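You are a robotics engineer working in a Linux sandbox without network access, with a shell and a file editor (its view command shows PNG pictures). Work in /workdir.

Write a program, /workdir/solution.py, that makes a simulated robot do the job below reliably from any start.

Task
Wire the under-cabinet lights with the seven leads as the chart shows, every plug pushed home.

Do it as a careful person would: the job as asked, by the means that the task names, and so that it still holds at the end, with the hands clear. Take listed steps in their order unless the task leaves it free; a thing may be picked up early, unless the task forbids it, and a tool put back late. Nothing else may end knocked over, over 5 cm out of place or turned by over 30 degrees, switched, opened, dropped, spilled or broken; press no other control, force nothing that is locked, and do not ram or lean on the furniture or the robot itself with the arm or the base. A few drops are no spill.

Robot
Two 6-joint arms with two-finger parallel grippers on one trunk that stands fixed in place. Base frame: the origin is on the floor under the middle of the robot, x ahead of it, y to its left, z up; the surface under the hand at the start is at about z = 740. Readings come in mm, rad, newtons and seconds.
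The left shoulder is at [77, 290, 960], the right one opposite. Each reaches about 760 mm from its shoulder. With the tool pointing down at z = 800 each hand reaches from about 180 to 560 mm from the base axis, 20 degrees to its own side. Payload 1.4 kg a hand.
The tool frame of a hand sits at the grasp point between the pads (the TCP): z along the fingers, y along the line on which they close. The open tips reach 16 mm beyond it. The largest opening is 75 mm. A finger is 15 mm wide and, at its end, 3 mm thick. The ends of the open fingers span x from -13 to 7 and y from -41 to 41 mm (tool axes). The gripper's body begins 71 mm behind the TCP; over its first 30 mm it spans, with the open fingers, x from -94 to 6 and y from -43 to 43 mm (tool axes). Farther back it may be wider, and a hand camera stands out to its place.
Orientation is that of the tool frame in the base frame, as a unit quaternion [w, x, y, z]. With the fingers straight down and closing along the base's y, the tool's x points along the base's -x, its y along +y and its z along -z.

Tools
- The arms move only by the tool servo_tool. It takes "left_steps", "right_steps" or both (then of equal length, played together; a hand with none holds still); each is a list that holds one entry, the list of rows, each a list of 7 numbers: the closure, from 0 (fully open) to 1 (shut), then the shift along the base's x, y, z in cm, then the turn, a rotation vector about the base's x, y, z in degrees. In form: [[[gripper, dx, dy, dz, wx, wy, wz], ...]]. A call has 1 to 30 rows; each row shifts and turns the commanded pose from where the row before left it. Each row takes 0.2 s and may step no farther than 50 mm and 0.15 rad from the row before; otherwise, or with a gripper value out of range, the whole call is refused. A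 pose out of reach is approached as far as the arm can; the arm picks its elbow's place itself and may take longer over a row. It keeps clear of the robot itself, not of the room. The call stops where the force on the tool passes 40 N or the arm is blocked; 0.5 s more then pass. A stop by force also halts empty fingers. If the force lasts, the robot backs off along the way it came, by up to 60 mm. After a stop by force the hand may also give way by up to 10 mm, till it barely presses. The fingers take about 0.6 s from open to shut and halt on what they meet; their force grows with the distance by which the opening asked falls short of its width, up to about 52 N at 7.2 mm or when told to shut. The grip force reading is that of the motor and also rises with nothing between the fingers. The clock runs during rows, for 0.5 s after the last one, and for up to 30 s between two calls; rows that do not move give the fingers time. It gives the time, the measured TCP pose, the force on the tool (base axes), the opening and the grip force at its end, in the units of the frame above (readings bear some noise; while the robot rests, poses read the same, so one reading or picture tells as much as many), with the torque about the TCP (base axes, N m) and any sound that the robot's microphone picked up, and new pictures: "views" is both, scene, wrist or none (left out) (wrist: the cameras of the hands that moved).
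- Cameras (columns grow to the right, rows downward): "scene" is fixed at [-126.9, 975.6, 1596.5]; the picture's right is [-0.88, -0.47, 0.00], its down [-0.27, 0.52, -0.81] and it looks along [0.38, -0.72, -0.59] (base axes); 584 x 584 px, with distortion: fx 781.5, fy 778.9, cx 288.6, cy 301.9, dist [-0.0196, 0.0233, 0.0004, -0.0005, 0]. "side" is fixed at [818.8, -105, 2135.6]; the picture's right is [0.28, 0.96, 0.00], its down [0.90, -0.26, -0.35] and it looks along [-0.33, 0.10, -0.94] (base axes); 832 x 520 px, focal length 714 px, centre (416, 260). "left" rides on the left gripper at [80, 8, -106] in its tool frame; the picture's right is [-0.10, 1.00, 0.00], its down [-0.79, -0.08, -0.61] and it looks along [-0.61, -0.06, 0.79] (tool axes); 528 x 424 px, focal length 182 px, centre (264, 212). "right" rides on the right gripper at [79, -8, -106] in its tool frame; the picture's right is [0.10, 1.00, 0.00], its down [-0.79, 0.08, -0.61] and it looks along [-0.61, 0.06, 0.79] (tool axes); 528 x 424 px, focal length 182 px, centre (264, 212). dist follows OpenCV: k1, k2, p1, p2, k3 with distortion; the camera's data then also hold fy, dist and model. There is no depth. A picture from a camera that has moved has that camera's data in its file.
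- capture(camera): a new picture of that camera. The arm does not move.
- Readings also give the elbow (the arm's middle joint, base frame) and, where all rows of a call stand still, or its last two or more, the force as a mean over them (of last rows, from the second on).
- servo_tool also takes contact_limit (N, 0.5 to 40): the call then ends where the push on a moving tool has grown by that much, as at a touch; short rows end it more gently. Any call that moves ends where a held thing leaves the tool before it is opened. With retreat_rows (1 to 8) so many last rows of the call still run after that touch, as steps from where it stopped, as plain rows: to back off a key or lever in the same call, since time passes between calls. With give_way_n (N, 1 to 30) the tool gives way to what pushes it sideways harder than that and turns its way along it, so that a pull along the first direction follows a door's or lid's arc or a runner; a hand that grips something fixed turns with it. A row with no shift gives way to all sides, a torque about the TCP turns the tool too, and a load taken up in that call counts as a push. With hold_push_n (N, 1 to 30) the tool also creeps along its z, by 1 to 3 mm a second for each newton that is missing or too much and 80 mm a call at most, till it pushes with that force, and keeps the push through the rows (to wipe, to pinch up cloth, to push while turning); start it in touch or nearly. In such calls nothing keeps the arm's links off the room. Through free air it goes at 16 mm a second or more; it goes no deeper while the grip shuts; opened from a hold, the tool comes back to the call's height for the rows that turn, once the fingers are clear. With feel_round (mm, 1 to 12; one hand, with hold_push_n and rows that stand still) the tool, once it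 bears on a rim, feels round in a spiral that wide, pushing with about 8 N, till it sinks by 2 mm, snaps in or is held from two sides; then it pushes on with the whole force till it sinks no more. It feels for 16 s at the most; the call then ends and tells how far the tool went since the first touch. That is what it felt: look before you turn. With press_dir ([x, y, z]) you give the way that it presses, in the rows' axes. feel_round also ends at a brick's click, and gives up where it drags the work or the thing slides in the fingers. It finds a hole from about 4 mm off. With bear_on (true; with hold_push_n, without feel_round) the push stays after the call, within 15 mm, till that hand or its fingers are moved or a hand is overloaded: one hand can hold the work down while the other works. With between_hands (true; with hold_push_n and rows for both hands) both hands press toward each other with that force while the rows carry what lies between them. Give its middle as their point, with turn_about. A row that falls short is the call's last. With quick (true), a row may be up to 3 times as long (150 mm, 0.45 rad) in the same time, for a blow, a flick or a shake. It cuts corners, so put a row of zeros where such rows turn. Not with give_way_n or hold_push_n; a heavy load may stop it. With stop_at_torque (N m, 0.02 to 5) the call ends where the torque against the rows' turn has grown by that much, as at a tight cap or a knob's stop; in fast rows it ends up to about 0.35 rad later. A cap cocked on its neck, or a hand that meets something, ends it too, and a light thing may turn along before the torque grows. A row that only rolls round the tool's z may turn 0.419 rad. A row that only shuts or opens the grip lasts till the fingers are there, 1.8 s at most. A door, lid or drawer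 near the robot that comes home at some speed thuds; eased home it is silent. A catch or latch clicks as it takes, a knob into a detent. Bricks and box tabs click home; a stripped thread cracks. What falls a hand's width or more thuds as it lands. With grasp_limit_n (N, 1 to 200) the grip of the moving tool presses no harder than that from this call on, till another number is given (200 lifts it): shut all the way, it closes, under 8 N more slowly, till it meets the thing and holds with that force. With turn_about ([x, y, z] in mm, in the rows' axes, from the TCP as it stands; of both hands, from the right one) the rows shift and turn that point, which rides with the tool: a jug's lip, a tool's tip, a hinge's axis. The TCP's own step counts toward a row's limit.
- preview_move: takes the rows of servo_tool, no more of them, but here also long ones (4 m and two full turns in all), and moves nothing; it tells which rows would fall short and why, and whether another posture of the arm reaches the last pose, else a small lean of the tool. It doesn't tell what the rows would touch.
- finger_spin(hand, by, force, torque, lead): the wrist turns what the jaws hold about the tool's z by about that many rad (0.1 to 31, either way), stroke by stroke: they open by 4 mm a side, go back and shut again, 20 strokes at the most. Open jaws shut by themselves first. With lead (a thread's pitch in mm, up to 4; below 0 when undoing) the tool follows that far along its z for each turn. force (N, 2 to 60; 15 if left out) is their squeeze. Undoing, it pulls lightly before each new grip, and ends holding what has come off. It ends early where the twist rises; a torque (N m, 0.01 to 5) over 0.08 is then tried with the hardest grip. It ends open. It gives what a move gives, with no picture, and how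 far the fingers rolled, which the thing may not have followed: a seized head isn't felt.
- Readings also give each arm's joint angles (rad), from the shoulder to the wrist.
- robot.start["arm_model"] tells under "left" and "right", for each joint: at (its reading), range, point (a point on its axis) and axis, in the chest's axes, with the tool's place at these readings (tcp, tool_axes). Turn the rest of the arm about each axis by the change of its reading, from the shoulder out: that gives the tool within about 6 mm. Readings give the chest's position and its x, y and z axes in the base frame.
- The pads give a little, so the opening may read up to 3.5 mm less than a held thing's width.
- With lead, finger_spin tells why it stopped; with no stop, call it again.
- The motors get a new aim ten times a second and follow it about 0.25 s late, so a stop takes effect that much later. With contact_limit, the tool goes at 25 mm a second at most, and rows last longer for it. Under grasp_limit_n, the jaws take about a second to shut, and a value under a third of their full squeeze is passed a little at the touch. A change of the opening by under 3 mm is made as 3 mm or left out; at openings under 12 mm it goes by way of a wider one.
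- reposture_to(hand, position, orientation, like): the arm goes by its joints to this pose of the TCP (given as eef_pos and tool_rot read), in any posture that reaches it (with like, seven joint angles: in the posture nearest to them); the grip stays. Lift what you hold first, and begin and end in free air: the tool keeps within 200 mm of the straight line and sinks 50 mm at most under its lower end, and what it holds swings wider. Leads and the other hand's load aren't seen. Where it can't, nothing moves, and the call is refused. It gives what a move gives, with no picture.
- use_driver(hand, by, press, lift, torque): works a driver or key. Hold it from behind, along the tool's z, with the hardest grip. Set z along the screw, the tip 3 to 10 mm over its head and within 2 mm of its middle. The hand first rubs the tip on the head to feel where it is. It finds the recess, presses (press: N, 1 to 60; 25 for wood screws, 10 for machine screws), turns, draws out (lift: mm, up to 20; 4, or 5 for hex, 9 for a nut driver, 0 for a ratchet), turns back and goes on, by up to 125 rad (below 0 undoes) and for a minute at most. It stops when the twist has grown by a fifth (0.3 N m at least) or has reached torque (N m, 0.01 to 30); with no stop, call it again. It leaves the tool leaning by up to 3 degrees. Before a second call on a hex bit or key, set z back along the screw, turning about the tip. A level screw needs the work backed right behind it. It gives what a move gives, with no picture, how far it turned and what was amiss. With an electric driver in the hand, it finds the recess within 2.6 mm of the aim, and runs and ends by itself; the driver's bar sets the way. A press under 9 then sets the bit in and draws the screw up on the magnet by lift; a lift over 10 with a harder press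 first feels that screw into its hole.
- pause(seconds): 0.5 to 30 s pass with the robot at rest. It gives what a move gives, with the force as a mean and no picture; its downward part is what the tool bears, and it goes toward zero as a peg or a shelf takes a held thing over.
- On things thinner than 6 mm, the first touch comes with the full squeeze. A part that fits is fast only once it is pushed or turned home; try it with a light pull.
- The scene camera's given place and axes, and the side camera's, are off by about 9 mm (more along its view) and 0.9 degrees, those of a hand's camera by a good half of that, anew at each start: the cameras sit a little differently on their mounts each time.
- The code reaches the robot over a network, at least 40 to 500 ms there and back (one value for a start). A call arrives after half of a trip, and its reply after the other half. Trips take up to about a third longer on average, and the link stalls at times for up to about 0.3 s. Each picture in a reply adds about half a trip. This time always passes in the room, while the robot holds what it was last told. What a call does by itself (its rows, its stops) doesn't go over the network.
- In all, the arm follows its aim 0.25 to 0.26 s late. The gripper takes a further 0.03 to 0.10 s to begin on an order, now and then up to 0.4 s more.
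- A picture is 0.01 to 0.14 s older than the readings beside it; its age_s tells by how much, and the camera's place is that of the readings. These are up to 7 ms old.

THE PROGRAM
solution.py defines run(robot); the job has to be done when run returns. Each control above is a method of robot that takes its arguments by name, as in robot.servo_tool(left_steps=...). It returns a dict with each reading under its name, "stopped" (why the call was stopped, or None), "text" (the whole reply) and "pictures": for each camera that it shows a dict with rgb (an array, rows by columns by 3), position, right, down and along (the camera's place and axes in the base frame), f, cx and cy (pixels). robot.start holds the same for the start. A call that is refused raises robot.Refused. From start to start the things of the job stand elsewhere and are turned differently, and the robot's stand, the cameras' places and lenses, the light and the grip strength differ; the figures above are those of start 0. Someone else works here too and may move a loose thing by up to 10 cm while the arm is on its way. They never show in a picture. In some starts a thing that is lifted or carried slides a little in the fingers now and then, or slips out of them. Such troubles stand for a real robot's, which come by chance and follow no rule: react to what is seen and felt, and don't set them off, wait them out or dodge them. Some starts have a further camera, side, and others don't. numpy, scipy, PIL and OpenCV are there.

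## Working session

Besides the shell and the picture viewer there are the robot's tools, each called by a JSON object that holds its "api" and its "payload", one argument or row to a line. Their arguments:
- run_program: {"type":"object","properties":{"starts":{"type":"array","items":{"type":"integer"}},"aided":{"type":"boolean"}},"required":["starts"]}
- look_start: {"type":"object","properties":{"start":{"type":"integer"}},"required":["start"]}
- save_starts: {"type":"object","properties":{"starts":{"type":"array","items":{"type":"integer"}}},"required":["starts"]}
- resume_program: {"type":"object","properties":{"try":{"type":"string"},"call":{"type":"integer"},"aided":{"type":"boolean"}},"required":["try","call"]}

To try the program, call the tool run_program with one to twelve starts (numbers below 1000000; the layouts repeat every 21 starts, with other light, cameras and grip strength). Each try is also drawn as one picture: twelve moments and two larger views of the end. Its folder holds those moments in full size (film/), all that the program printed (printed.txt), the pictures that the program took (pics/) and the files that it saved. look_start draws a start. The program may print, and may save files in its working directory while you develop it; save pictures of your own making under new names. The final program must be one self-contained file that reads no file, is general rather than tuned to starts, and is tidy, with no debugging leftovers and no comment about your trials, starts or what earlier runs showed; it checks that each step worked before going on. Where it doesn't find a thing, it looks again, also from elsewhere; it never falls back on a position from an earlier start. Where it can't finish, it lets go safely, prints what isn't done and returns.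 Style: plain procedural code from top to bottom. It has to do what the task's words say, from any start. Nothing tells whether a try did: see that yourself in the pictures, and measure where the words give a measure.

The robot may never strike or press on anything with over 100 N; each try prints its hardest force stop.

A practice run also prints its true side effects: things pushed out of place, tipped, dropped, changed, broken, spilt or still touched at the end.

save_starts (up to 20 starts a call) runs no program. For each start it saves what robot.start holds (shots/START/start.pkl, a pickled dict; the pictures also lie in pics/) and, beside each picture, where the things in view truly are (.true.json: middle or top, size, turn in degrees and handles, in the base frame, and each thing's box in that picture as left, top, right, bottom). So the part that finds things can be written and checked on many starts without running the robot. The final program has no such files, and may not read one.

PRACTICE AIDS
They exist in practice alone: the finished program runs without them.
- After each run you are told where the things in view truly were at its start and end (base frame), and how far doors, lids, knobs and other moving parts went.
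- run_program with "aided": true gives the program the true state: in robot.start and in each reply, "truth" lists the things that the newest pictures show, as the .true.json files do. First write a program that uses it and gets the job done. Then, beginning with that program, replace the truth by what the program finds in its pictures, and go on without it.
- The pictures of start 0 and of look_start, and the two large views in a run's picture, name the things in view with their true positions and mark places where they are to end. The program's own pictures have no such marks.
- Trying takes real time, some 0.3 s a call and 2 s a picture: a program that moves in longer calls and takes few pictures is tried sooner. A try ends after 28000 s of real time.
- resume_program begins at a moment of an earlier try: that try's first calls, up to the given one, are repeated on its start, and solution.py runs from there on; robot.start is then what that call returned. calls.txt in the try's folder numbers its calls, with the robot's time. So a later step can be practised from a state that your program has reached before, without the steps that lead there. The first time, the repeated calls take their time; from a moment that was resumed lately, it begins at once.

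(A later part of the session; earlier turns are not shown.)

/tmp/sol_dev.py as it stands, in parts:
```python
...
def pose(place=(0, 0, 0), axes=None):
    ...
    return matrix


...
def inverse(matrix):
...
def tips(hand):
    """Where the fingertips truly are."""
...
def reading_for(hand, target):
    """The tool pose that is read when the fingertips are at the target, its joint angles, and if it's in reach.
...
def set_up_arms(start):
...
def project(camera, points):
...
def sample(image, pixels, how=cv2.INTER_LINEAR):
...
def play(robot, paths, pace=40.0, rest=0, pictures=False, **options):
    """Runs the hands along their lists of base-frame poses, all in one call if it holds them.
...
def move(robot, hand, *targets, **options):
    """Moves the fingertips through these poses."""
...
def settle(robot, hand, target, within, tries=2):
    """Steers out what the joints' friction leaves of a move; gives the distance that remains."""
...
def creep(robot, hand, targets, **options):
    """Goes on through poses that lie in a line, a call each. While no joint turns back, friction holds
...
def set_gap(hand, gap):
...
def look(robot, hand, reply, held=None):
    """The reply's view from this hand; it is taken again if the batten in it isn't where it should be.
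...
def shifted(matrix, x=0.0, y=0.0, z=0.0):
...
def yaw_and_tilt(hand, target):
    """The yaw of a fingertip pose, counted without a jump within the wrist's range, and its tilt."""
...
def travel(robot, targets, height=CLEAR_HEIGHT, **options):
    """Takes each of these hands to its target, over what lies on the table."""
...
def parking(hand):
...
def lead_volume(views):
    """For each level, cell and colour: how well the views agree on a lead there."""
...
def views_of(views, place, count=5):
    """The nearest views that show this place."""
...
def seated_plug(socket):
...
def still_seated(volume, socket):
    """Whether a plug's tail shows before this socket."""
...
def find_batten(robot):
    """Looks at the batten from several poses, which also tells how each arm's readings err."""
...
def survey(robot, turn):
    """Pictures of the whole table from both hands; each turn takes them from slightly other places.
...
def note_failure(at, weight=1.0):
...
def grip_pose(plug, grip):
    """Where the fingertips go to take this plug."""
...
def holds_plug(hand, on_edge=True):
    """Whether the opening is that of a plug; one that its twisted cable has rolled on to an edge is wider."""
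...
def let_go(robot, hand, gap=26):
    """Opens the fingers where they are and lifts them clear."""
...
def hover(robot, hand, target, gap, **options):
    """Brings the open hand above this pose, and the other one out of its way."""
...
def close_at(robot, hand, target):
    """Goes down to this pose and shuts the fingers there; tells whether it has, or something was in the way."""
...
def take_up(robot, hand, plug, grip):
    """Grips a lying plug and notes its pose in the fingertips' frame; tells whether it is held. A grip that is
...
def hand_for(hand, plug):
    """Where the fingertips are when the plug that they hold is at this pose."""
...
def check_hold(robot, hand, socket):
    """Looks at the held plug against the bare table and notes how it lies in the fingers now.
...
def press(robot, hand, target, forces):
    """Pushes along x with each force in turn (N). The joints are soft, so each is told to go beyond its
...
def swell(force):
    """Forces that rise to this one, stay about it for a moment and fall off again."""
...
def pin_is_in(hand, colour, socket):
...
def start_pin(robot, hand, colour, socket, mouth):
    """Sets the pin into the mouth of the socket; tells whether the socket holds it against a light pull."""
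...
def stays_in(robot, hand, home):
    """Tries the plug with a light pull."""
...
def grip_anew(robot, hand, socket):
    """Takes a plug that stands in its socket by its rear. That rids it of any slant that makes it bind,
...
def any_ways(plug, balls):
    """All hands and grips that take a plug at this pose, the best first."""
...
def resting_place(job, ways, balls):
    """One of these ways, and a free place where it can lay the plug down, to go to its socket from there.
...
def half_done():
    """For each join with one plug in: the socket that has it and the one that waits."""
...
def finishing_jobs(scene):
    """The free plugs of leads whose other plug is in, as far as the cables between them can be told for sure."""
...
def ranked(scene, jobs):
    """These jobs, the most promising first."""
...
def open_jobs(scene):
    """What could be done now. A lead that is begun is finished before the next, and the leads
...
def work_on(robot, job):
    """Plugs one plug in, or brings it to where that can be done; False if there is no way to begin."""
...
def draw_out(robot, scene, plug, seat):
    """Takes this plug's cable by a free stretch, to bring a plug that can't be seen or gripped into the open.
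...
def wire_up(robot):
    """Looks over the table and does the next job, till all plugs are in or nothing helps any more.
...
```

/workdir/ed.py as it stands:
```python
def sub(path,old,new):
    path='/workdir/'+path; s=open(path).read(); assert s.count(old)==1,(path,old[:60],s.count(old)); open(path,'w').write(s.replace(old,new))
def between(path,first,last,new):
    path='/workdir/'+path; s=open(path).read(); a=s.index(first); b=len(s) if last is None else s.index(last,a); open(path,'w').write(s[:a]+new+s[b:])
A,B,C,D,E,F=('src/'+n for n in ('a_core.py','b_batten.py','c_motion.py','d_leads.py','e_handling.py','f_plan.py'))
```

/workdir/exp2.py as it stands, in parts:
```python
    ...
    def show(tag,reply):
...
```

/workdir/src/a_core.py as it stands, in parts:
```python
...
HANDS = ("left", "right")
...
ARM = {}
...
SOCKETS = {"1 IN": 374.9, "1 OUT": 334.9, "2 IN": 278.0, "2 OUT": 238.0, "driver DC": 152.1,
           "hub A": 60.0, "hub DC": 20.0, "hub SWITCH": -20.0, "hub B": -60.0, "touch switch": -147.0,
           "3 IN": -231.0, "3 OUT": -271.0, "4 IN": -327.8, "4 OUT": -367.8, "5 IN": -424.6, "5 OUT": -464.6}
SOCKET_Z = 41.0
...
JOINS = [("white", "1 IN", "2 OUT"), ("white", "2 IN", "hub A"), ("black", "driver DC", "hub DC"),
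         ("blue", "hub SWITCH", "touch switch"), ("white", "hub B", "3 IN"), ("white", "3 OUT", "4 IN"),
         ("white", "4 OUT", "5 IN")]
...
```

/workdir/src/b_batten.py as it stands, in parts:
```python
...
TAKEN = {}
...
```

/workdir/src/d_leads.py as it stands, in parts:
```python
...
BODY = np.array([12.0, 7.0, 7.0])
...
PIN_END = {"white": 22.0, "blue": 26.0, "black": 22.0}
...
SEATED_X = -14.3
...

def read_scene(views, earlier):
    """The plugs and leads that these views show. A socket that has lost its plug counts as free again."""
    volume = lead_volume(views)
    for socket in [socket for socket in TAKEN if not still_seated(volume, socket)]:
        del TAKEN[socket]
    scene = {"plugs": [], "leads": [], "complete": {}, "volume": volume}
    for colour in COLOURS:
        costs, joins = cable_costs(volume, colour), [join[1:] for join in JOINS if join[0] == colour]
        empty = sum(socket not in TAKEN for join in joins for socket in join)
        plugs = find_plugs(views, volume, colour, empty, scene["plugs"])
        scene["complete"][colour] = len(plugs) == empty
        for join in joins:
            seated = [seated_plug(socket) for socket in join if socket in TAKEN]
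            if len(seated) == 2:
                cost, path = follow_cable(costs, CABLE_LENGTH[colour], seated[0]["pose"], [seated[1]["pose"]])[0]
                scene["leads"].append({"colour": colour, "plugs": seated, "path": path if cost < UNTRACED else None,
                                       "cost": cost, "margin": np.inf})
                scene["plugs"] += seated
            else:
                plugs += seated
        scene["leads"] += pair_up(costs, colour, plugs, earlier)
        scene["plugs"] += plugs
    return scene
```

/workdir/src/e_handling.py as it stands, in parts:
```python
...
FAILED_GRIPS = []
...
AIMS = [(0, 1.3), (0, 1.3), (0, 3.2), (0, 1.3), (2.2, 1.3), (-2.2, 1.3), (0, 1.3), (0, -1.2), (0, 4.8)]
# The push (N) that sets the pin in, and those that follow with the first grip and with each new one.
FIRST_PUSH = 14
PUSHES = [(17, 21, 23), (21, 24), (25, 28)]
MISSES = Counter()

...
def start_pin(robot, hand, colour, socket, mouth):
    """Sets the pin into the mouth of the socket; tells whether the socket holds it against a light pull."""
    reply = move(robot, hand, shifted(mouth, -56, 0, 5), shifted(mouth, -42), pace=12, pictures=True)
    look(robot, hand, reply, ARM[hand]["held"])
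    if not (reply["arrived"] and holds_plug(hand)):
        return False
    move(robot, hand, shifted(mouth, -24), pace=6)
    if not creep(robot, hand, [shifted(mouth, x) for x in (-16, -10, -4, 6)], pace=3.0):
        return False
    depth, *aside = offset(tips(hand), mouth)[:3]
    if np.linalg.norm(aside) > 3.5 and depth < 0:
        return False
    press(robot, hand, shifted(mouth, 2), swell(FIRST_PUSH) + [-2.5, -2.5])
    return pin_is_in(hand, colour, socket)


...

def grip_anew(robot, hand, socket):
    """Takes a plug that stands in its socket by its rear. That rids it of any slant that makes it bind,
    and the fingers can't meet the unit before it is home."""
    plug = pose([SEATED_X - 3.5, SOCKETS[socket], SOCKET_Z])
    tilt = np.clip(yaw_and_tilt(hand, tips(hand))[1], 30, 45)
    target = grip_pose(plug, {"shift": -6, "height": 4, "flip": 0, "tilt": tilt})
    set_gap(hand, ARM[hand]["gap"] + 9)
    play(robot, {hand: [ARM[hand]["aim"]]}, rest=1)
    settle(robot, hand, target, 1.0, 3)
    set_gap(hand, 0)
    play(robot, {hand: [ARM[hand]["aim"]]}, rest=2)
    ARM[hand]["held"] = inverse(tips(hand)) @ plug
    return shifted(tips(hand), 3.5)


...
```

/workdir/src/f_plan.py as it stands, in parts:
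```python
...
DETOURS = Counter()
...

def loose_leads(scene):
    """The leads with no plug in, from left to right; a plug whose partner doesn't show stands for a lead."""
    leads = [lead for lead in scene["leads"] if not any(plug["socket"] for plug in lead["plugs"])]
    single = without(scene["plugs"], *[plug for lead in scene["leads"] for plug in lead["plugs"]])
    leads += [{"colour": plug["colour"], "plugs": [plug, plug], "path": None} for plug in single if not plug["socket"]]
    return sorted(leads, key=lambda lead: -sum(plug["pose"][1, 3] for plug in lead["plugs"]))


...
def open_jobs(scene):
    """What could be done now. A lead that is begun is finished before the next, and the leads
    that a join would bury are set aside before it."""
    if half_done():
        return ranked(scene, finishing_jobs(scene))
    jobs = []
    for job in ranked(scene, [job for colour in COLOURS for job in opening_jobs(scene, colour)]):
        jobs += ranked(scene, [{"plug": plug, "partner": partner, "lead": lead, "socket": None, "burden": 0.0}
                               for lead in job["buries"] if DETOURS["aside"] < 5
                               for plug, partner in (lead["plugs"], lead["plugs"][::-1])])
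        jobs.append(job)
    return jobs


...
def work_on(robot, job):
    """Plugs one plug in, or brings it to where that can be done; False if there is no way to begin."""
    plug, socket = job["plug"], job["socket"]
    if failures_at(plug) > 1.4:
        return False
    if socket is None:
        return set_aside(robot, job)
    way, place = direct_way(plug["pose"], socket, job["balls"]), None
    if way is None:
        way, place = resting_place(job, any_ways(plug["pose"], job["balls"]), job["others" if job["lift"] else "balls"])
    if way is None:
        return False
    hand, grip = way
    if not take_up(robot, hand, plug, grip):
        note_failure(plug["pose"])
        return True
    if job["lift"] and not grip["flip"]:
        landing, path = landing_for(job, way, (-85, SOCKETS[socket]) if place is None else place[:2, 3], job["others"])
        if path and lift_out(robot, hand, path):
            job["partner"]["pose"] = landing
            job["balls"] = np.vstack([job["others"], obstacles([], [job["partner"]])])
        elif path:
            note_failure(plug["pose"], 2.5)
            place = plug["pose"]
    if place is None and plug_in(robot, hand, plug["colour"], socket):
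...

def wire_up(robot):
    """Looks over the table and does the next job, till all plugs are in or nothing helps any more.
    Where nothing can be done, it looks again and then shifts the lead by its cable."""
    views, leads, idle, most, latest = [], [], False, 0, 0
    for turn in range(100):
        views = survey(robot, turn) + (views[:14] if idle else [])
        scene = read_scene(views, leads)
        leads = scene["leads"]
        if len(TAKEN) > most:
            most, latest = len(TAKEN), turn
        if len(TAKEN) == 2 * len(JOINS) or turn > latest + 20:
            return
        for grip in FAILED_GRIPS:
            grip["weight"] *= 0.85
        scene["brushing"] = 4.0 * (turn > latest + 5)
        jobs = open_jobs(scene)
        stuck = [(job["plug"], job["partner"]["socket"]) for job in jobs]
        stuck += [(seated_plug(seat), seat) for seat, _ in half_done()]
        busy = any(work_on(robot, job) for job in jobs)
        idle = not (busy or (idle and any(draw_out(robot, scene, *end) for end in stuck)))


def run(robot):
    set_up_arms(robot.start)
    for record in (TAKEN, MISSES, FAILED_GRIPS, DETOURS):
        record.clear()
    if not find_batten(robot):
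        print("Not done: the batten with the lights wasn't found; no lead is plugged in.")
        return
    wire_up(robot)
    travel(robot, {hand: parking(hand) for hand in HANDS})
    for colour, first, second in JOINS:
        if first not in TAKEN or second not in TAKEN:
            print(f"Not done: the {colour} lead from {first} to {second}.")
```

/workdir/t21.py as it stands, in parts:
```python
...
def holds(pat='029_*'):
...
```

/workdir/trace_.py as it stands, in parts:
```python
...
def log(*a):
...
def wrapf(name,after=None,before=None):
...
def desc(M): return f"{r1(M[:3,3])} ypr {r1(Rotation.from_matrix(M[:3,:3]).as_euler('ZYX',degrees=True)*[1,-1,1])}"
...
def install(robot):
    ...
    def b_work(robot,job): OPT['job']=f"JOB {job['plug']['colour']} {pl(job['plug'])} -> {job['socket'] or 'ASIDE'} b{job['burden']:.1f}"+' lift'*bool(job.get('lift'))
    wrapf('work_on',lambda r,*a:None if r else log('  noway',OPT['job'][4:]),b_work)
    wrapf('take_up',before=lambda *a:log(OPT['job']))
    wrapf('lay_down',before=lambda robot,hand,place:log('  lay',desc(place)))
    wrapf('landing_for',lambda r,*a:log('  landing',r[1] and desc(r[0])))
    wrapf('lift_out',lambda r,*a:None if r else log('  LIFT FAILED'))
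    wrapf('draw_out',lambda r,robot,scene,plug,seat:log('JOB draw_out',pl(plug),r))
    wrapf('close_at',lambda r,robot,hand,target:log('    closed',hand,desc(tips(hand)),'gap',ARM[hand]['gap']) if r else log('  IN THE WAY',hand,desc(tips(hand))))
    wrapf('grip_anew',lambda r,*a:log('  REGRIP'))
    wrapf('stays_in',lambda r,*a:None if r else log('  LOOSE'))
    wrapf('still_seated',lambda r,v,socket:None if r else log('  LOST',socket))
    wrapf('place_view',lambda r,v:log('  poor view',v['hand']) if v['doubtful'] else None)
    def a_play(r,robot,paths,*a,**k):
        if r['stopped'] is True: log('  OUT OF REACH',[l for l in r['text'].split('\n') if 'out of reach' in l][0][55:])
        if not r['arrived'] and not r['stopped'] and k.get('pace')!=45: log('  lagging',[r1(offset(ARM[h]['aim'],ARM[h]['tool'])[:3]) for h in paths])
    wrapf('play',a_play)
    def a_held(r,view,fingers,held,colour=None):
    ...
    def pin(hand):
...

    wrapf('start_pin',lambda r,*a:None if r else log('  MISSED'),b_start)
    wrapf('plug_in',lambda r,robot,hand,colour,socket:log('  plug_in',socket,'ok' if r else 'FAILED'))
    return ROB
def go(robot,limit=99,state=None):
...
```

```bash
cd /workdir && cat pu.py && python pu.py 037 | cut -c1-260 && python pu.py 039 | cut -c1-260; cat zoom.py; cat fn.sh lg.sh
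```

```text
import re,glob,sys
for f in sorted(glob.glob(f'runs/{sys.argv[1]}_*/log.txt')):
    out=[];cur=None
    for l in open(f):
        m=re.search(r'pin \[(.*?)\]',l); p=m and eval(m[1])
        if 'crept' in l: out.append('')
        elif 'press 14.0' in l: out[-1]+=f"{p[0]:.0f}({p[1]:.0f},{p[2]:.0f})"
        elif re.search(r'press (17|21|23|24|25|27|28|31)',l): out[-1]+=f" {l.split('press ')[1][:2]}"
        elif 'snap' in l: out[-1]+='*'
        elif 'MISSED' in l: out[-1]+=' M'
        elif 'REGRIP' in l: out[-1]+=' R'
        elif 'LOOSE' in l: out[-1]+=' LOOSE'
        elif '! stopped' in l and out: out[-1]+='!' if 'blocked' in l else '!F'
    print(f[9:-8],'|'.join(out))
start42 4(2,-0) 17* 21 24|2(1,1) 17 21* 23 25|3(-1,0)* 17|1(1,-0)* 17|5(-1,0)* 17|2(-1,0) 17 21 23 R* 21 24|*6(4,1)|2(2,2) 17 21 23 R 21* 24 25|6(2,-0) 17 21* 23 25|6(-3,0)* 17|1(-2,-0) 17 21 23 R 21* 24 25|4(1,-0)* 17|0(3,0) 17* 21 24|5(-2,-0) 17 21* 23 25
start44 2(-2,0) 17 21 23 R 21* 24 25|0(-2,1) 17* 21 24|1(-2,0) 17 21* 23 25|3(-1,-1) 17 21 23 R 21* 24! 25|2(-3,-0) 17 21* 23! 25|2(-1,0) 17 21 23 R 21! 24|3(-0,-0) 17* 21! 24|2(0,1) 17* 21 24|4(2,-0)* 17|5(1,-0) 17 21* 23! 25|4(2,-1) 17 21* 23 25|1(2,-0) 17* 
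start45 3(0,0)* 17|2(-3,0)* 17|1(1,0)* 17|*5(2,0)|1(1,0) 17 21 23 R 21* 24 25|*4(3,0)|6(-3,-0)* 17|4(2,1) 17 21 23 R 21* 24 25|2(-0,0) 17* 21 24|*6(2,-0)|3(2,-0) 17 21* 23 25|1(-2,1) 17* 21 24|2(-3,0)* 17|4(-2,-0) 17 21 23 R 21 24|2(-2,-0)* 17
start47 5(0,-0)* 17|6(-1,-0)* 17| M|2(-2,-0) 17 21* 23 25|2(-2,-0)* 17|3(-2,0)* 17|2(-1,0) 17* 21 24|2(2,0) 17 21* 23 25|*7(1,0)|6(1,0) 17 21 23 R 21! 24|6(1,-0) 17 21* 23! 25|6(2,-0) 17 21 23 R 21 24|5(1,-1) 17 21 23 R* 21 24|2(-1,-0)* 17|1(-2,-0)* 17|0(2,1) 
start48 2(-1,-0) 17 21 23 R 21! 24|2(-1,-0) 17* 21! 24|2(-2,0) 17* 21 24|4(-1,-0)* 17|1(1,0) 17 21* 23! 25| M|1(2,0)* 17|2(2,-0) 17 21* 23 25|5(3,1) 17* 21 24|5(2,0) 17 21* 23 25|3(-3,-1)* 17|2(0,-0) 17 21 23 R 21 24|1(2,-0) 17 21 23 R 21! 24 R* 25! 25|3(-0,0)
start50 *6(-1,-0)|4(0,-1) 17 21 23 R* 21 24|2(-2,0)* 17|2(0,2) 17* 21 24|1(-2,-0)* 17|2(-2,0)* 17|0(2,1) 17* 21 24|4(0,-0)* 17|6(-1,-1)* 17|6(2,-0)* 17|0(2,-0) 17 21* 23 25|4(-3,-0)* 17|2(2,-0) 17 21* 23 25|4(-2,-0) 17 21* 23 25
start59 1(-2,-0) 17* 21 24|3(-0,-0) 17 21* 23 25|3(2,-1) 17 21* 23 25|4(0,-0)* 17|4(0,-0)* 17|*6(2,1)|*7(3,0)|4(2,0)* 17|6(3,0) 17* 21 24|6(-3,-0) 17 21* 23 25|1(-2,-1) 17 21* 23 25|4(1,-0) 17* 21 24|5(-2,0)* 17|4(-2,0) 17 21* 23 25
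start64 3(-2,1)* 17|4(2,0)* 17|1(0,0) 17* 21 24|3(0,1)* 17|1(-0,0) 17* 21 24|*4(-3,1)|*6(3,1)|1(0,-0) 17 21* 23! 25|5(2,0) 17 21 23 R* 21 24|6(3,0)* 17|2(-2,-0) 17 21* 23 25|2(-0,-1) 17 21* 23 25|1(3,1) 17* 21 24|2(-1,-0) 17* 21 24
start67 2(-2,-0) 17 21* 23 25|1(-3,1) 17* 21 24|1(-0,0) 17 21 23 R 21* 24! 25|2(1,-1) 17* 21 24|2(1,-0) 17 21 23 R 21* 24! 25|1(2,0)* 17|6(2,-0)* 17|4(2,0) 17 21* 23 25| M|1(-1,0) 17* 21 24|-14(0,-8) M|4(-0,-1) 17* 21 24|3(-2,0)* 17|3(0,-0) 17* 21 24|0(2,0) 17
start70 3(0,0) 17 21 23 R 21* 24! 25|2(-1,0)* 17|2(1,1) 17* 21 24|2(2,0)* 17|3(-2,-0) 17* 21 24|1(2,-1) 17 21 23 R 21 24|1(3,-2) 17 21 23 R 21* 24 25|4(-4,-0) 17 21* 23 25|6(-3,-0) 17 21* 23 25|*6(-2,0)|2(2,0) 17 21 23 R 21* 24! 25|3(3,-0)* 17|2(0,-0) 17 21* 2
start72 1(-0,1) 17* 21 24|2(-0,1) 17* 21 24|3(-0,0)* 17|-18(-5,-12) M|0(1,1) 17* 21 24|2(-2,1) 17* 21 24|2(-2,1)* 17|6(2,-1) 17* 21 24|4(2,1)* 17|2(-2,-0) 17 21* 23 25|4(1,0) 17* 21 24|2(-2,-0) 17* 21 24|4(-1,-0)* 17|*6(3,-0)|4(-2,-0) 17* 21 24
start73 -19(1,-14) M|1(0,0) 17 21 23 R 21 24 R 25* 28! 25|1(-2,1) 17* 21 24|3(0,1)* 17|*6(2,-0)|*4(3,1)|2(2,0) 17* 21 24|5(-2,-0)* 17|7(2,-1)* 17|2(0,-0) 17 21 23 R 21 24|*6(2,-0)|6(-2,-1)* 17|-15(4,-11) M|5(-2,-0) 17* 21 24|1(1,0) 17 21 23 R 21! 24 R* 25! 25|
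start74 2(-2,0) 17* 21 24|0(-3,0) 17* 21 24|3(1,-0) 17 21* 23 25|2(0,1) 17 21* 23! 25|2(-1,0) 17* 21 24|1(-0,1) 17 21* 23 25|1(2,-0)* 17|-0(3,1) 17* 21 24|7(2,-1) 17 21* 23 25|5(3,-0)* 17|1(-0,0) 17 21 23 R 21* 24! 25|1(-1,0) 17 21* 23 25|*6(4,-0)|5(-1,-1) 17*
start75 1(0,-0) 17 21 23 R* 21 24|3(2,1)* 17|2(-2,0) 17* 21 24|3(-3,0)* 17|1(1,1) 17 21* 23 25|1(2,0)* 17|5(2,-0) 17* 21 24|5(3,-0)* 17|5(1,-0)* 17|5(-2,-0)* 17|2(-1,-0) 17* 21 24|*5(2,0)|3(2,0) 17* 21 24|3(-1,-0) 17* 21 24
start76 -0(-2,-0) 17* 21 24|-0(-2,0) 17 21* 23 25|1(-2,0)* 17|0(-0,0) 17* 21 24|1(2,-0) 17* 21 24|3(-0,-0)* 17|4(2,-1)* 17|3(2,0) 17* 21 24|1(-2,0) 17 21* 23 25|4(-2,0) 17 21 23 R* 21 24|2(-2,1) 17* 21 24|4(-1,-1) 17 21* 23 25|6(3,-0)* 17|0(-2,0)* 17
start77  M|3(0,0)* 17|3(1,0) 17 21 23 R* 21 24|4(0,0)* 17|1(2,0) 17 21* 23 25|3(3,1) 17 21 23 R* 21 24|1(2,1) 17* 21 24|6(3,-0) 17 21 23 R 21 24|5(2,-1) 17 21 23 R 21 24 R* 25 25|7(-2,-0) 17* 21 24|4(1,0)* 17|1(-2,0) 17 21 23 R 21* 24 25|*7(-0,0)|1(3,0) 17 21*
start78 1(-1,0) 17* 21 24|3(-3,-0) 17 21 23 R 21* 24 25|2(-0,0)* 17|1(1,1) 17* 21 24|3(3,0)* 17|*5(2,0)|5(-2,-0) 17* 21 24|6(1,-1) 17 21 23 R 21* 24 25|1(-2,0) 17* 21 24|4(-1,-0) 17* 21 24|2(-2,0)* 17|3(1,-0) 17 21 23 R* 21 24|*5(3,-0)|5(-2,-0)* 17
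start79 4(-1,0)* 17|1(-2,1)* 17|4(0,-0)* 17|3(2,-1) 17* 21 24|5(1,0)* 17|1(1,0)* 17|5(2,0)* 17|-1(2,1) 17 21* 23 25|4(2,0) 17* 21 24|4(2,0)* 17|*4(-3,1)|1(2,-0) 17 21 23 R 21 24|3(0,-0) 17 21 23 R 21 24 R 25* 28! 25|2(-1,-1) 17 21 23 R 21* 24 25|2(-3,-0)* 17
import sys,glob,json,numpy as np,cv2
d,x,y=sys.argv[1],float(sys.argv[2]),float(sys.argv[3]); lo,hi=(int(a) for a in sys.argv[4:6]) if len(sys.argv)>4 else (0,9999)
P=np.array([x,y,782.]); C=[]
for f in sorted(glob.glob(f'runs/{d}/pics/*t.json')):
    n=int(f.split('/')[-1].split('_')[0])
    if not lo<=n<=hi: continue
    j=json.load(open(f)); v=P-j['position']; z=v@j['along']
    if z<50: continue
    u=np.array([v@j['right'],v@j['down']])*j['f']/z+[j['cx'],j['cy']]
    if 40<u[0]<490 and 30<u[1]<390 and not(u[1]>200 and 150<u[0]<380): C.append((z,n,f,u))
C=sorted(sorted(C,key=lambda c:c[0])[:8],key=lambda c:c[1]); T=[]
for z,n,f,u in C:
    im=cv2.imread(f[:-4]+'png'); t=cv2.resize(cv2.getRectSubPix(im,(90,60),tuple(u)),None,fx=4,fy=4,interpolation=cv2.INTER_CUBIC)[::-1,::-1].copy()
    cv2.putText(t,f'{n} {z:.0f}',(3,14),0,.5,(0,0,255)); T.append(t)
T+= [T[0]*0]*(-len(T)%4); cv2.imwrite('v/a.png',np.vstack([np.hstack(T[i:i+4]) for i in range(0,len(T),4)]))
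f () 
{ 
    awk -v a=$2 -v b=$3 '{n=substr($1,2)+0; if(n>=a&&n<=b)print}' runs/$1/log.txt | sed -e 's/; the commanded pose is now the measured one//' -e 's/(the readings.*measured one//' -e 's/ [0-9]*s\]/]/' -e 's/stopped in row/r/' -e 's/ gap 13.[0-9]//' | cut -c1-${4:-130}
}
#!/bin/bash
# compact job-level log
grep -v '   hold \|fit share\|press\|settled\|crept\|heard: snap$\|SCENE\|blocked\|closed\|lagging\|!  taken' runs/$1/log.txt | sed -e "s/{'tilt': \([0-9]*\).0, 'flip': \([0-9]*\).0, 'shift': \([-0-9]*\).0, 'height': \([0-9.]*\), 'gap': \([0-9]*\).0, 'room': \([-0-9.]*\), 'worth': [-0-9.]*}/t\1 f\2 s\3 h\4 g\5 r\6/" -e 's/; the commanded pose.*//' -e 's/ s[0-9.]* t[0-9.]*)/)/' -e 's/ [0-9]*s\]/]/' -e 's/ \[[-0-9., ]*\] ang.*//' -e 's/t35 f0 s-5 h3.0 g27 r4.0//' -e 's/ gap 13.[0-9]//' -e 's/, 7.0\] ypr \[\([-0-9]*\).*/ \1d]/' -e 's/plug_in .* ok/OK/' -e 's/take \(.\)[a-z]*/\1/' -e 's/ b[0-9][0-9.]*//' -e 's/landing/land/' | cut -c1-${2:-110} | tr '\n' ' ' | sed -e 's/\[[0-9]*\]   */; /g' -e 's/\[\([0-9]*\)\] JOB/\n\1/g' -e 's/  */ /g'; echo
```

```bash
cd /workdir && ls runs/040_start73 runs/040_start73/pics | head -40; cat runs/040_start73/log.txt 2>/dev/null | cut -c1-200 | head -40; cat runs/040_start73/printed.txt | cut -c1-200 | head -40
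```

```text
runs/040_start73:
calls.txt
film
film.png
pics
printed.txt
solution.py

runs/040_start73/pics:
654_left.json
654_left.png
654_right.json
654_right.png
655_left.json
655_left.png
655_right.json
655_right.png
656_left.json
656_left.png
656_right.json
656_right.png
657_left.json
657_left.png
657_right.json
657_right.png
658_left.json
658_left.png
658_right.json
658_right.png
659_left.json
659_left.png
659_right.json
659_right.png
660_left.json
660_left.png
660_right.json
660_right.png
661_left.json
661_left.png
661_right.json
2 OUT 52 True True 13.0 [ 0.52  2.34 -0.51] 23:-2.4[494.0] 26:-2.5[494.0] 26:-3.3[493.0] 29!:-9.0[487.0] 29!F:-9.3[487.0] 32!F:-9.3[487.0]
1 IN 35 True True 13.0 [0.61 1.9  0.12] 23:0.4[497.0] 26:0.4[497.0] 26!:0.4[497.0] 29!:-0.2[496.0] 29!:0.3[496.0] 32!:0.0[496.0]
1 IN 52 True True 13.0 [ 0.56  2.21 -0.42] 23:0.6[497.0] 26:0.7[497.0] 26:0.7[497.0] 29:0.8[497.0] 29:0.7[497.0] 32!:-0.3[496.0]
hub A 52 True True 13.0 [ 0.61  2.1  -0.35] 23:0.5[497.0] 26:0.4[497.0] 26:0.9[497.0] 29:0.9[497.0] 29:1.0[497.0] 32!:0.3[497.0]
3 IN 35 True True 13.0 [0.56 1.96 0.04] 23:-0.1[497.0] 26!:0.5[497.0] 26!:0.5[497.0] 29!:0.5[497.0] 29!:0.4[497.0] 32!:0.4[497.0]
3 IN 52 True True 13.0 [ 0.52  2.28 -0.53] 23:1.0[497.0] 26:1.0[497.0] 26:1.1[497.0] 29:1.1[497.0] 29:0.9[497.0] 32!:1.1[496.0]
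touch switch 52 True True 13.0 [ 0.61  2.1  -0.4 ] 23:0.4[499.0] 26:-0.1[499.0] 26:-0.2[499.0] 29:0.4[499.0] 29:-0.5[499.0] 32:-0.1[499.0]
```

```bash
cd /workdir && cp -r src src_039 && cat > /tmp/e1.py <<'EOF'
from ed import *
# depth measure
sub(D,'''def read_scene(views, earlier):
    """The plugs and leads that these views show. A socket that has lost its plug counts as free again."""
    volume = lead_volume(views)
    for socket in [socket for socket in TAKEN if not still_seated(volume, socket)]:
        del TAKEN[socket]
    scene = {"plugs": [], "leads": [], "complete": {}, "volume": volume}
''','''def standing_out(views, socket):
    """By how much the plug in this socket is short of home, going by the front edge of its top face."""
    ways, steps = np.arange(-2, 12.1, 0.25), []
    edge = np.stack(np.broadcast_arrays(-0.7 - ways[:, None], SOCKETS[socket] + np.array([-4, -2.5, -1, 1, 2.5, 4]),
                                        SOCKET_Z + 6.5), -1)
    for view in views_of(views, np.array([-10, SOCKETS[socket], SOCKET_Z])):
        before, after = (sample(view["image"], project(view["camera"], edge + [way, 0, 0]), cv2.INTER_CUBIC).mean(1)
                         for way in (-0.8, 0.8))
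        steps.append(np.linalg.norm(np.log((np.maximum(after, 0) + 10) / (np.maximum(before, 0) + 10)), axis=1))
    return ways[np.argmax(np.median(steps, 0))] if steps else 0.0


def read_scene(views, earlier):
    """The plugs and leads that these views show, and the plugs that are short of home.
    A socket that has lost its plug counts as free again."""
    volume = lead_volume(views)
    for socket in [socket for socket in TAKEN if not still_seated(volume, socket)]:
        del TAKEN[socket]
    ways = {socket: standing_out(views, socket) for socket in TAKEN}
    scene = {"plugs": [], "leads": [], "complete": {}, "volume": volume,
             "short": {socket: way for socket, way in ways.items() if way > 2}}
''')
between(E,'# The push (N) that sets the pin in','MISSES = Counter()','''# How the pin's end nears that aim (along, above): level, or from above, past a cable that may stand in the way.
APPROACHES = [[(-56, 5), (-42, 0), (-24, 0), (-16, 0), (-10, 0), (-4, 0), (6, 0)],
              [(-56, 26), (-42, 24), (-22, 24), (-12, 22), (-9, 10), (-6, 1), (-3, 0), (6, 0)]]
# The push (N) that sets the pin in, and those that follow with the first grip and with each new one.
FIRST_PUSH = 14
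PUSHES = [(17, 21, 23), (23, 26, 29), (29, 32)]
# The hand's tilt for handling a plug, and for pushing hard.
USUAL_TILT, PUSHING_TILT = 35, 50
''')
sub(E,'''    reply = move(robot, hand, shifted(mouth, -56, 0, 5), shifted(mouth, -42), pace=12, pictures=True)
''','''    stages = [shifted(mouth, x, 0, z) for x, z in APPROACHES[MISSES[socket] % len(APPROACHES)]]
    reply = move(robot, hand, *stages[:2], pace=12, pictures=True)
''')
sub(E,'''    move(robot, hand, shifted(mouth, -24), pace=6)
    if not creep(robot, hand, [shifted(mouth, x) for x in (-16, -10, -4, 6)], pace=3.0):
''','''    move(robot, hand, stages[2], pace=6)
    if not creep(robot, hand, stages[3:], pace=3.0):
''')
between(E,'def grip_anew(',None,'''def grip_anew(robot, hand, socket, tilt):
    """Takes a plug that stands in its socket by its rear, with this tilt. That rids it of any slant that makes it
    bind, and the fingers can't meet the unit before it is home. Gives the fingertips' pose when it is."""
    plug = pose([SEATED_X - 3.5, SOCKETS[socket], SOCKET_Z])
    stages = [grip_pose(plug, {"shift": -6, "height": 4, "flip": 0, "tilt": part})
              for part in np.linspace(yaw_and_tilt(hand, tips(hand))[1], tilt, 6)]
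    stages = stages[:1] + [stage for stage in stages[1:] if reading_for(hand, stage)[2]]
    set_gap(hand, ARM[hand]["gap"] + 9)
    play(robot, {hand: [ARM[hand]["aim"]]}, rest=1)
    move(robot, hand, *stages)
    settle(robot, hand, stages[-1], 1.0, 3)
    set_gap(hand, 0)
    play(robot, {hand: [ARM[hand]["aim"]]}, rest=2)
    ARM[hand]["held"] = inverse(tips(hand)) @ plug
    return shifted(tips(hand), 3.5)


def push_home(robot, hand, colour, socket, home):
    """Pushes harder and harder till the plug snaps in, and once more, since the snap comes just short of the end.
    Tells whether it is in and holds."""
    for count, forces in enumerate(PUSHES[:2 + min(MISSES[socket], 1)]):
        if count:
            if not (stays_in(robot, hand, home) and pin_is_in(hand, colour, socket)):
                return False
            home = grip_anew(robot, hand, socket, PUSHING_TILT)
        for force in forces:
            if not pin_is_in(hand, colour, socket):
                return False
            last = ARM[hand]["snapped"] and force > 20
            press(robot, hand, home, swell(force))
            if last:
                return stays_in(robot, hand, home)
    return ARM[hand]["snapped"] and stays_in(robot, hand, home)


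def pull_out(robot, hand, colour, socket):
    """Draws the held plug back from its socket; tells whether it is clear of it and still held."""
    ARM[hand]["snapped"] = False
    if pin_is_in(hand, colour, socket) and yaw_and_tilt(hand, tips(hand))[1] > PUSHING_TILT - 4:
        grip_anew(robot, hand, socket, USUAL_TILT)
    for force in (14, 20):
        if pin_is_in(hand, colour, socket):
            press(robot, hand, shifted(tips(hand), -17), swell(-force))
    if pin_is_in(hand, colour, socket) or not holds_plug(hand):
        return False
    move(robot, hand, shifted(tips(hand), -25, 0, 20))
    return True


def plug_in(robot, hand, colour, socket):
    """Takes the held plug to its socket and pushes it home; tells whether it is left in there. Where that fails,
    the plug is clear of the socket."""
    for _ in range(3):
        if not check_hold(robot, hand, socket):
            return False
        (aside, above), ARM[hand]["snapped"] = AIMS[MISSES[socket] % len(AIMS)], False
        mouth = hand_for(hand, pose([-PIN_END[colour], SOCKETS[socket] + aside, SOCKET_Z + above]))
        if start_pin(robot, hand, colour, socket, mouth):
            if push_home(robot, hand, colour, socket, shifted(mouth, PIN_END[colour] + SEATED_X)):
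                return True
        MISSES[socket] += 1
        if not pull_out(robot, hand, colour, socket):
            return True
    return False


def take_back(robot, hand, plug, grip):
    """Draws out a plug that stands in its socket short of home; tells whether it is out and held.
    One that doesn't come out is pushed on instead."""
    socket, target = plug["socket"], grip_pose(plug["pose"], grip)
    reply = hover(robot, hand, target, grip["gap"], pictures=True)
    look(robot, hand, reply)
    if reply["arrived"] and close_at(robot, hand, target) and holds_plug(hand):
        ARM[hand]["held"] = inverse(tips(hand)) @ plug["pose"]
        if pull_out(robot, hand, plug["colour"], socket):
            note_failure(plug["pose"], 0.6)
            plug.update(pose=pose([-85, SOCKETS[socket], BODY[2]]), socket=None)
            MISSES[socket] += 1
            del TAKEN[socket]
            return True
        if holds_plug(hand):
            press(robot, hand, grip_anew(robot, hand, socket, PUSHING_TILT), swell(PUSHES[1][-1]))
    let_go(robot, hand)
    return False
''')
sub(F,'''def loose_leads(scene):''','''def mending_jobs(scene):
    """The plugs that are in their sockets but short of home."""
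    jobs = []
    for lead in scene["leads"]:
        for plug, partner in (lead["plugs"], lead["plugs"][::-1]):
            if plug["socket"] in scene["short"]:
                plug["pose"] = shifted(plug["pose"], -scene["short"][plug["socket"]])
                jobs.append({"plug": plug, "partner": partner, "lead": lead, "socket": plug["socket"],
                             "tethered": bool(partner["socket"]), "lift": False, "burden": 0.0})
    return jobs


def loose_leads(scene):''')
sub(F,'''    """What could be done now. A lead that is begun is finished before the next, and the leads
    that a join would bury are set aside before it."""
    if half_done():
        return ranked(scene, finishing_jobs(scene))
    jobs = []
''','''    """What could be done now. Plugs that are short of home come first, a lead that is begun is finished
    before the next, and the leads that a join would bury are set aside before it."""
    jobs = ranked(scene, mending_jobs(scene))
    if half_done():
        return jobs + ranked(scene, finishing_jobs(scene))
''')
sub(F,'''    if way is None:
        way, place = resting_place(job, any_ways(''','''    if way is None and not plug["socket"]:
        way, place = resting_place(job, any_ways(''')
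sub(F,'''    if not take_up(robot, hand, plug, grip):
        note_failure(plug["pose"])
        return True
    if job["lift"]''','''    if not (take_back if plug["socket"] else take_up)(robot, hand, plug, grip):
        note_failure(plug["pose"])
        return True
    if job["lift"]''')
between(F,'def wire_up(',None,'''def wire_up(robot):
    """Looks over the table and does the next job, till all plugs are home or nothing helps any more; gives the
    sockets whose plugs are. It looks again where a plug newly seems short of home, and where nothing can be done;
    if that is still so, it shifts the lead by its cable."""
    views, scene, idle, most, latest = [], {"leads": [], "short": {}}, False, 0, 0
    for turn in range(100):
        views = survey(robot, turn) + (views[:14] if idle else [])
        before, scene = scene, read_scene(views, scene["leads"])
        home = TAKEN.keys() - scene["short"].keys()
        if len(home) > most:
            most, latest = len(home), turn
        if len(home) == 2 * len(JOINS) or turn > latest + 20:
            break
        if scene["short"].keys() - before["short"].keys():
            continue
        for grip in FAILED_GRIPS:
            grip["weight"] *= 0.85
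        scene["brushing"] = 4.0 * (turn > latest + 5)
        jobs = open_jobs(scene)
        stuck = [(job["plug"], job["partner"]["socket"]) for job in jobs if not job["plug"]["socket"]]
        stuck += [(seated_plug(seat), seat) for seat, _ in half_done()]
        busy = any(work_on(robot, job) for job in jobs)
        idle = not (busy or (idle and any(draw_out(robot, scene, *end) for end in stuck)))
    return home


def run(robot):
    set_up_arms(robot.start)
    for record in (TAKEN, MISSES, FAILED_GRIPS, DETOURS):
        record.clear()
    if not find_batten(robot):
        print("Not done: the batten with the lights wasn't found; no lead is plugged in.")
        return
    home = wire_up(robot)
    travel(robot, {hand: parking(hand) for hand in HANDS})
    for colour, first, second in JOINS:
        if first not in home or second not in home:
            print(f"Not done: the {colour} lead from {first} to {second}.")
''')
EOF
PYTHONPATH=/workdir python /tmp/e1.py && python lint.py
```

```text
key once axis
key once point
key once at
key once tcp
key once range
key once chest position
key once down
key once along
key once position
key once rgb
key once views
['print("Not done: the batten with the lights wasn\'t found; no lead is plugged in.")', 'print(f"Not done: the {colour} lead from {first} to {second}.")']
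```

```bash
cd /workdir && cat > /tmp/e2.py <<'EOF'
from ed import *
sub(E,'''        if start_pin(robot, hand, colour, socket, mouth):
            if push_home(robot, hand, colour, socket, shifted(mouth, PIN_END[colour] + SEATED_X)):
                return True
        MISSES[socket] += 1
        if not pull_out(robot, hand, colour, socket):
            return True
''','''        entered = start_pin(robot, hand, colour, socket, mouth)
        if entered and push_home(robot, hand, colour, socket, shifted(mouth, PIN_END[colour] + SEATED_X)):
            return True
        MISSES[socket] += 1
        if not pull_out(robot, hand, colour, socket):
            return entered or holds_plug(hand)
''')
sub('trace_.py',"""    wrapf('start_pin',""","""    def b_back(robot,hand,plug,grip): OPT['pin']=(plug['colour'],plug['socket']); log('JOB TAKE BACK',plug['socket'],hand,desc(plug['pose']),{k:round(float(v),1) for k,v in grip.items()})
    wrapf('take_back',lambda r,*a:log('  took back',r),b_back)
    wrapf('pull_out',lambda r,*a:log('  pulled out',r))
    wrapf('standing_out',lambda r,v,socket:log('  SHORT',socket,r) if r>1.6 else None)
    wrapf('start_pin',""")
sub('trace_.py',"lambda r,*a:log('  REGRIP')","lambda r,robot,hand,socket,tilt:log('  REGRIP',tilt,desc(tips(hand)),ARM[hand]['gap'])")
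EOF
PYTHONPATH=/workdir python /tmp/e2.py && cat > solution.py <<'EOF'
import sys; sys.path.insert(0,'/workdir')
import trace_ as T
def run(robot): T.go(robot,limit=8,state='/workdir/runs/039_start73/state591.pkl')
EOF
```

```text
(no output)
```

{"api": "resume_program", "payload": {
  "try": "039_start73",
  "call": 591,
  "aided": false
}}

```text
start 73: the program ran to its end; ended at 1820 s after 192 calls; force stops 1, the hardest at 50 N; side effects: none; picture: runs/042_start73/film.png
truly, at the start (base frame, mm): white lead middle [315.0, 401.0, 743.0]; white plug middle [418.0, 384.0, 747.0], turned -116.0 degrees; white plug middle [391.0, 330.0, 747.0], turned -116.0 degrees; white lead middle [263.0, 252.0, 743.0]; white plug middle [366.0, 277.0, 747.0], turned -93.0 degrees; white plug middle [362.0, 217.0, 747.0], turned -93.0 degrees; blue lead middle [302.0, 176.0, 743.0]; blue plug middle [417.0, 168.0, 747.0], turned -124.0 degrees; blue plug middle [383.0, 118.0, 747.0], turned -124.0 degrees; white lead middle [279.0, -5.0, 743.0]; white plug middle [383.0, -1.0, 747.0], turned -105.0 degrees; white plug middle [368.0, -59.0, 747.0], turned -105.0 degrees; white lead middle [349.0, -83.0, 743.0]; white plug middle [457.0, -65.0, 747.0], turned -128.0 degrees; white plug middle [420.0, -112.0, 747.0], turned -128.0 degrees; black lead middle [259.0, -290.0, 743.0]
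truly, at the end (base frame, mm): white lead middle [470.0, 236.0, 775.0]; white plug middle [496.0, 333.0, 782.0], turned -104.0 degrees; white plug middle [497.0, 115.0, 782.0], turned -91.0 degrees; white lead middle [401.0, 363.0, 760.0]; white plug middle [497.0, 430.0, 782.0], turned -90.0 degrees; white plug middle [497.0, 293.0, 782.0], turned -90.0 degrees; blue lead middle [405.0, -53.0, 764.0]; blue plug middle [499.0, 35.0, 782.0], turned -90.0 degrees; blue plug middle [499.0, -92.0, 782.0], turned -90.0 degrees; white lead middle [406.0, -89.0, 761.0]; white plug middle [497.0, -5.0, 782.0], turned -89.0 degrees; white plug middle [497.0, -176.0, 782.0], turned -90.0 degrees; white lead middle [420.0, -292.0, 767.0]; white plug middle [497.0, -216.0, 782.0], turned -90.0 degrees; white plug middle [497.0, -273.0, 782.0], turned -90.0 degrees; black lead middle [398.0, 139.0, 760.0]
taken 14 scenes 8 real 616
```

```bash
cd /workdir && . ./fn.sh && f 042_start73 0 9999 150 | grep -v 'settled\|lagging\|fit share\|!  taken' | head -120
```

```text
[598]     resynced [[-0.8, 0.2, 0.7, 0.1, 0.0, 0.1], [1.7, -0.0, 1.2, -0.1, 0.2, 0.0]]
[598]   SHORT 2 OUT 5.25
[598] SCENE 1  
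[605]     resynced [[0.3, -0.5, 1.7, -0.1, -0.2, -0.1], [-1.9, 0.7, -0.9, 0.1, -0.3, -0.3]]
[605]   SHORT 2 OUT 5.0
[605] SCENE 2  whi 2 IN-hub A c180 m999
[605] JOB TAKE BACK 2 OUT left [-19.3, 238.0, 41.0] ypr [0.0, -0.0, 0.0] {'tilt': 35.0, 'flip': 0.0, 'shift': -5.0, 'height': 3.0, 'gap': 27.0, 'room'
[611]     closed left [-25.5, 238.1, 36.7] ypr [179.8, -34.5, 179.7]
[612]   !  heard: pop
[612]     press 0.0 -14.0 pin [-16.1, -0.3, -5.5] ypr [0.3, -0.9, 0.1]
[613]   pulled out True
[613]   took back True
[614]     hold [-7.6, -0.1, -0.0] ang 34.5 -> [-7.7, -0.1, -0.2] ang 34.0 [-130.1, 238.5, 57.2] ypr [0.3, -29.7, 0.3] 
[621]     crept pin [0.3, -0.2, 0.0] ypr [0.1, -1.0, -0.2] 
[622]     press 14.0 -2.5 pin [3.2, -0.3, -0.2] ypr [0.2, 0.1, 0.2]
[623]     press 17.0 0.0 pin [4.7, -0.0, -0.1] ypr [0.1, -1.5, 0.1]
[624]     press 21.0 0.0 pin [5.5, 1.3, 0.1] ypr [-0.2, -0.7, -0.0]
[625]     press 23.0 0.0 pin [5.4, 1.1, 0.1] ypr [-0.0, -0.9, -0.3]
[626]     press -2 -4 pin [3.6, 1.2, -0.5] ypr [-0.0, -1.4, -0.3]
[627]     press 0 0 pin [5.2, 0.1, 0.4] ypr [-0.0, -1.0, -0.3]
[632]   REGRIP 50 [-23.8, 237.6, 38.4] ypr [179.9, -50.2, 179.9] 13.0
[633]     press 23.0 0.0 pin [5.0, 0.4, -0.4] ypr [0.2, -0.4, 0.1]
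[634]     press 26.0 0.0 pin [5.2, 0.4, -0.3] ypr [0.1, -0.4, 0.1]
[635]   ! r 10 (left hand): the arm was blocked
[636]     press 29.0 0.0 pin [2.3, 1.1, 0.3] ypr [0.0, -1.4, -0.1]
[637]     press -2 -4 pin [1.5, 1.0, -0.5] ypr [-0.1, -0.2, -0.2]
[638]     press 0 0 pin [2.9, 1.3, 0.1] ypr [-0.0, 0.2, -0.2]
[644]   REGRIP 50 [-22.6, 238.0, 39.3] ypr [179.8, -50.4, 180.0] 13.0
[645]   ! r 11 (left hand): the arm was blocked heard: snap
[646]     press 29.0 0.0 pin [8.8, 1.0, -0.2] ypr [-0.2, 0.5, -0.0]
[647]   ! r 10 (left hand): the arm was blocked
[648]     press 32.0 0.0 pin [9.5, 1.3, 0.2] ypr [0.2, 0.2, 0.2]
[649]     press -2 -4 pin [8.5, 1.0, -0.5] ypr [0.1, 0.6, -0.0]
[650]     press 0 0 pin [9.6, 0.3, -0.2] ypr [0.2, 0.9, 0.0]
[650]   plug_in 2 OUT ok
[659]     resynced [[11.4, 0.6, 0.5, 0.3, -3.1, 0.3], [2.0, -2.1, 3.0, -0.4, 0.3, 0.1]]
[659]   SHORT 2 OUT 2.5
[659] SCENE 3  whi 2 IN-hub A c128 m999
[659] JOB TAKE BACK 2 OUT left [-16.8, 238.0, 41.0] ypr [0.0, -0.0, 0.0] {'tilt': 35.0, 'flip': 0.0, 'shift': -5.0, 'height': 3.0, 'gap': 27.0, 'room'
[665]     closed left [-21.1, 238.1, 36.6] ypr [179.8, -35.1, 179.6]
[666]   !  heard: pop
[666]     press 0.0 -14.0 pin [-13.2, 1.1, -1.6] ypr [0.1, -0.9, -0.3]
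[667]   pulled out True
[667]   took back True
[668]     hold [-6.1, -0.1, -1.1] ang 35.1 -> [-6.9, -0.1, -2.2] ang 36.6 [-127.7, 239.4, 62.6] ypr [-0.0, -31.3, -0.3] 
[674]     crept pin [-0.1, 0.4, 0.2] ypr [0.2, -1.2, -0.0] 
[675]     press 14.0 -2.5 pin [2.7, 0.1, 0.4] ypr [0.1, -0.3, 0.2]
[676]     press 17.0 0.0 pin [3.9, 0.8, 0.9] ypr [0.0, -0.3, -0.2]
[677]     press 21.0 0.0 pin [4.7, 0.9, 0.6] ypr [0.2, -0.5, 0.1]
[678]     press 23.0 0.0 pin [5.0, 1.2, 1.1] ypr [0.0, -0.8, -0.1]
[679]     press -2 -4 pin [3.3, 2.1, 0.3] ypr [0.0, -1.2, -0.1]
[680]     press 0 0 pin [4.5, 1.9, 0.9] ypr [-0.0, -0.9, -0.2]
[685]   REGRIP 50 [-23.5, 238.0, 38.1] ypr [-180.0, -50.2, 179.9] 13.0
[686]     press 23.0 0.0 pin [4.2, 0.6, 0.4] ypr [0.2, -0.9, 0.0]
[687]     press 26.0 0.0 pin [4.0, -0.2, -0.0] ypr [-0.1, -0.6, 0.0]
[688]   ! r 10 (left hand): the arm was blocked
[689]     press 29.0 0.0 pin [1.9, 0.9, 0.6] ypr [-0.2, -1.6, -0.0]
[690]     press -2 -4 pin [2.1, 0.6, -0.5] ypr [0.1, -0.6, -0.1]
[691]     press 0 0 pin [3.7, 0.9, -0.0] ypr [0.2, -0.0, -0.1]
[693]   OUT OF REACH n: row 1 (row 1: the arm can't take that pose from this posture; short by 0.0 mm and 0.052 rad)
[697]   REGRIP 50 [-24.4, 238.1, 37.5] ypr [179.9, -50.1, 180.0] 13.0
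[698]   ! r 11 (left hand): the arm was blocked
[699]     press 29.0 0.0 pin [3.2, 1.5, 0.3] ypr [0.4, -3.5, 0.6]
[700]   ! r 9 (left hand): the force on the tool passed its limit at 50 N (the readings are from after the stop) heard: snap
[701]     press 32.0 0.0 pin [6.0, 0.3, -1.1] ypr [0.3, -0.9, 0.3]
[702]     press -2 -4 pin [5.0, 0.2, -1.7] ypr [0.2, 0.3, 0.2]
[703]     press 0 0 pin [6.2, -0.7, -1.3] ypr [0.2, 0.9, 0.1]
[703]   plug_in 2 OUT ok
[712]     resynced [[9.7, -0.5, 1.2, 0.2, -2.8, 0.4], [-1.6, -0.1, -1.4, -0.2, -0.4, -0.2]]
[712]   SHORT 2 OUT 3.25
[712] SCENE 4  whi 2 IN-hub A c2516 m999
[712] JOB TAKE BACK 2 OUT left [-17.6, 238.0, 41.0] ypr [0.0, -0.0, 0.0] {'tilt': 35.0, 'flip': 0.0, 'shift': -5.0, 'height': 3.0, 'gap': 27.0, 'room'
[719]     closed left [-20.9, 237.5, 37.8] ypr [180.0, -35.6, 179.9]
[720]   !  heard: pop
[720]     press 0.0 -14.0 pin [-15.9, -1.1, -4.4] ypr [-0.4, -1.3, -0.2]
[721]   pulled out True
[721]   took back True
[722]   BAD HOLD
[722]   plug_in 2 OUT FAILED
[722]   lay [-110.0, 198.0, 7.0] ypr [0.0, -0.0, 0.0]
[732] SCENE 5  whi (-86,229,7 -40d s1.17 t0.30)-1 IN c26 m999
[732]   noway white (-86,229,7 -40d s1.17 t0.30) -> 2 OUT b2.0
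[739] SCENE 6  whi 2 IN-hub A c61 m999 | whi (-86,229,7 -40d s1.16 t0.25)-1 IN c22 m999
[739]   noway white (-86,229,7 -40d s1.16 t0.25) -> 2 OUT b2.0
[745]     closed left [-128.9, 262.3, 2.7] ypr [140.4, -15.1, -179.7] gap 1.6
[748] JOB draw_out (-86,229,7 -40d s1.16 t0.25) True
[755] SCENE 7  whi 2 IN-hub A c64 m999 | whi (-108,294,8 -23d s1.29 t0.29)-1 IN c29 m999
[755] JOB white (-108,294,8 -23d s1.29 t0.29) -> 2 OUT b0.0
[760]     closed left [-113.6, 297.5, 4.9] ypr [155.7, -29.5, -180.0]
[760]   take left {'tilt': 35.0, 'flip': 0.0, 'shift': -5.0, 'height': 3.0, 'gap': 27.0, 'room': 4.0, 'worth': 4.0} [-6.2, -0.0, -0.7] ang 35.0
[761]     hold [-6.2, -0.0, -0.7] ang 35.0 -> [-6.2, 0.0, -0.7] ang 36.5 [-130.0, 238.8, 56.2] ypr [-0.0, -31.4, -0.1] 
[768]     crept pin [0.4, -0.3, 0.6] ypr [-0.2, -0.9, 0.2] 
[769]     press 14.0 -2.5 pin [2.5, 0.7, 0.2] ypr [-0.3, -0.2, -0.5]
[770]     press 17.0 0.0 pin [5.5, 0.8, 0.5] ypr [0.1, -0.5, -0.2]
[771]   !  heard: snap
[771]     press 21.0 0.0 pin [7.8, -0.9, 0.7] ypr [-0.1, 0.2, -0.1]
[772]     press 23.0 0.0 pin [7.9, -0.3, 0.1] ypr [-0.2, 0.0, -0.4]
[773]     press -2 -4 pin [6.3, 0.2, -0.2] ypr [-0.1, -0.3, -0.4]
[774]     press 0 0 pin [7.8, 0.7, 0.4] ypr [-0.1, 0.0, -0.2]
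[774]   plug_in 2 OUT ok
[783] SCENE 8  whi 2 IN-hub A c82 m999
```

```bash
cd /workdir && python zoom.py 042_start73 490 333 590 735 && cp v/a.png v/b.png && python zoom.py 042_start73 490 333 775 800 && python -c "
import cv2,numpy as np
a,b=cv2.imread('v/b.png'),cv2.imread('v/a.png'); w=min(a.shape[1],b.shape[1]); cv2.imwrite('v/a.png',np.vstack([a[:,:w],b[:240,:w]]))"
```

```text
(no output)
```

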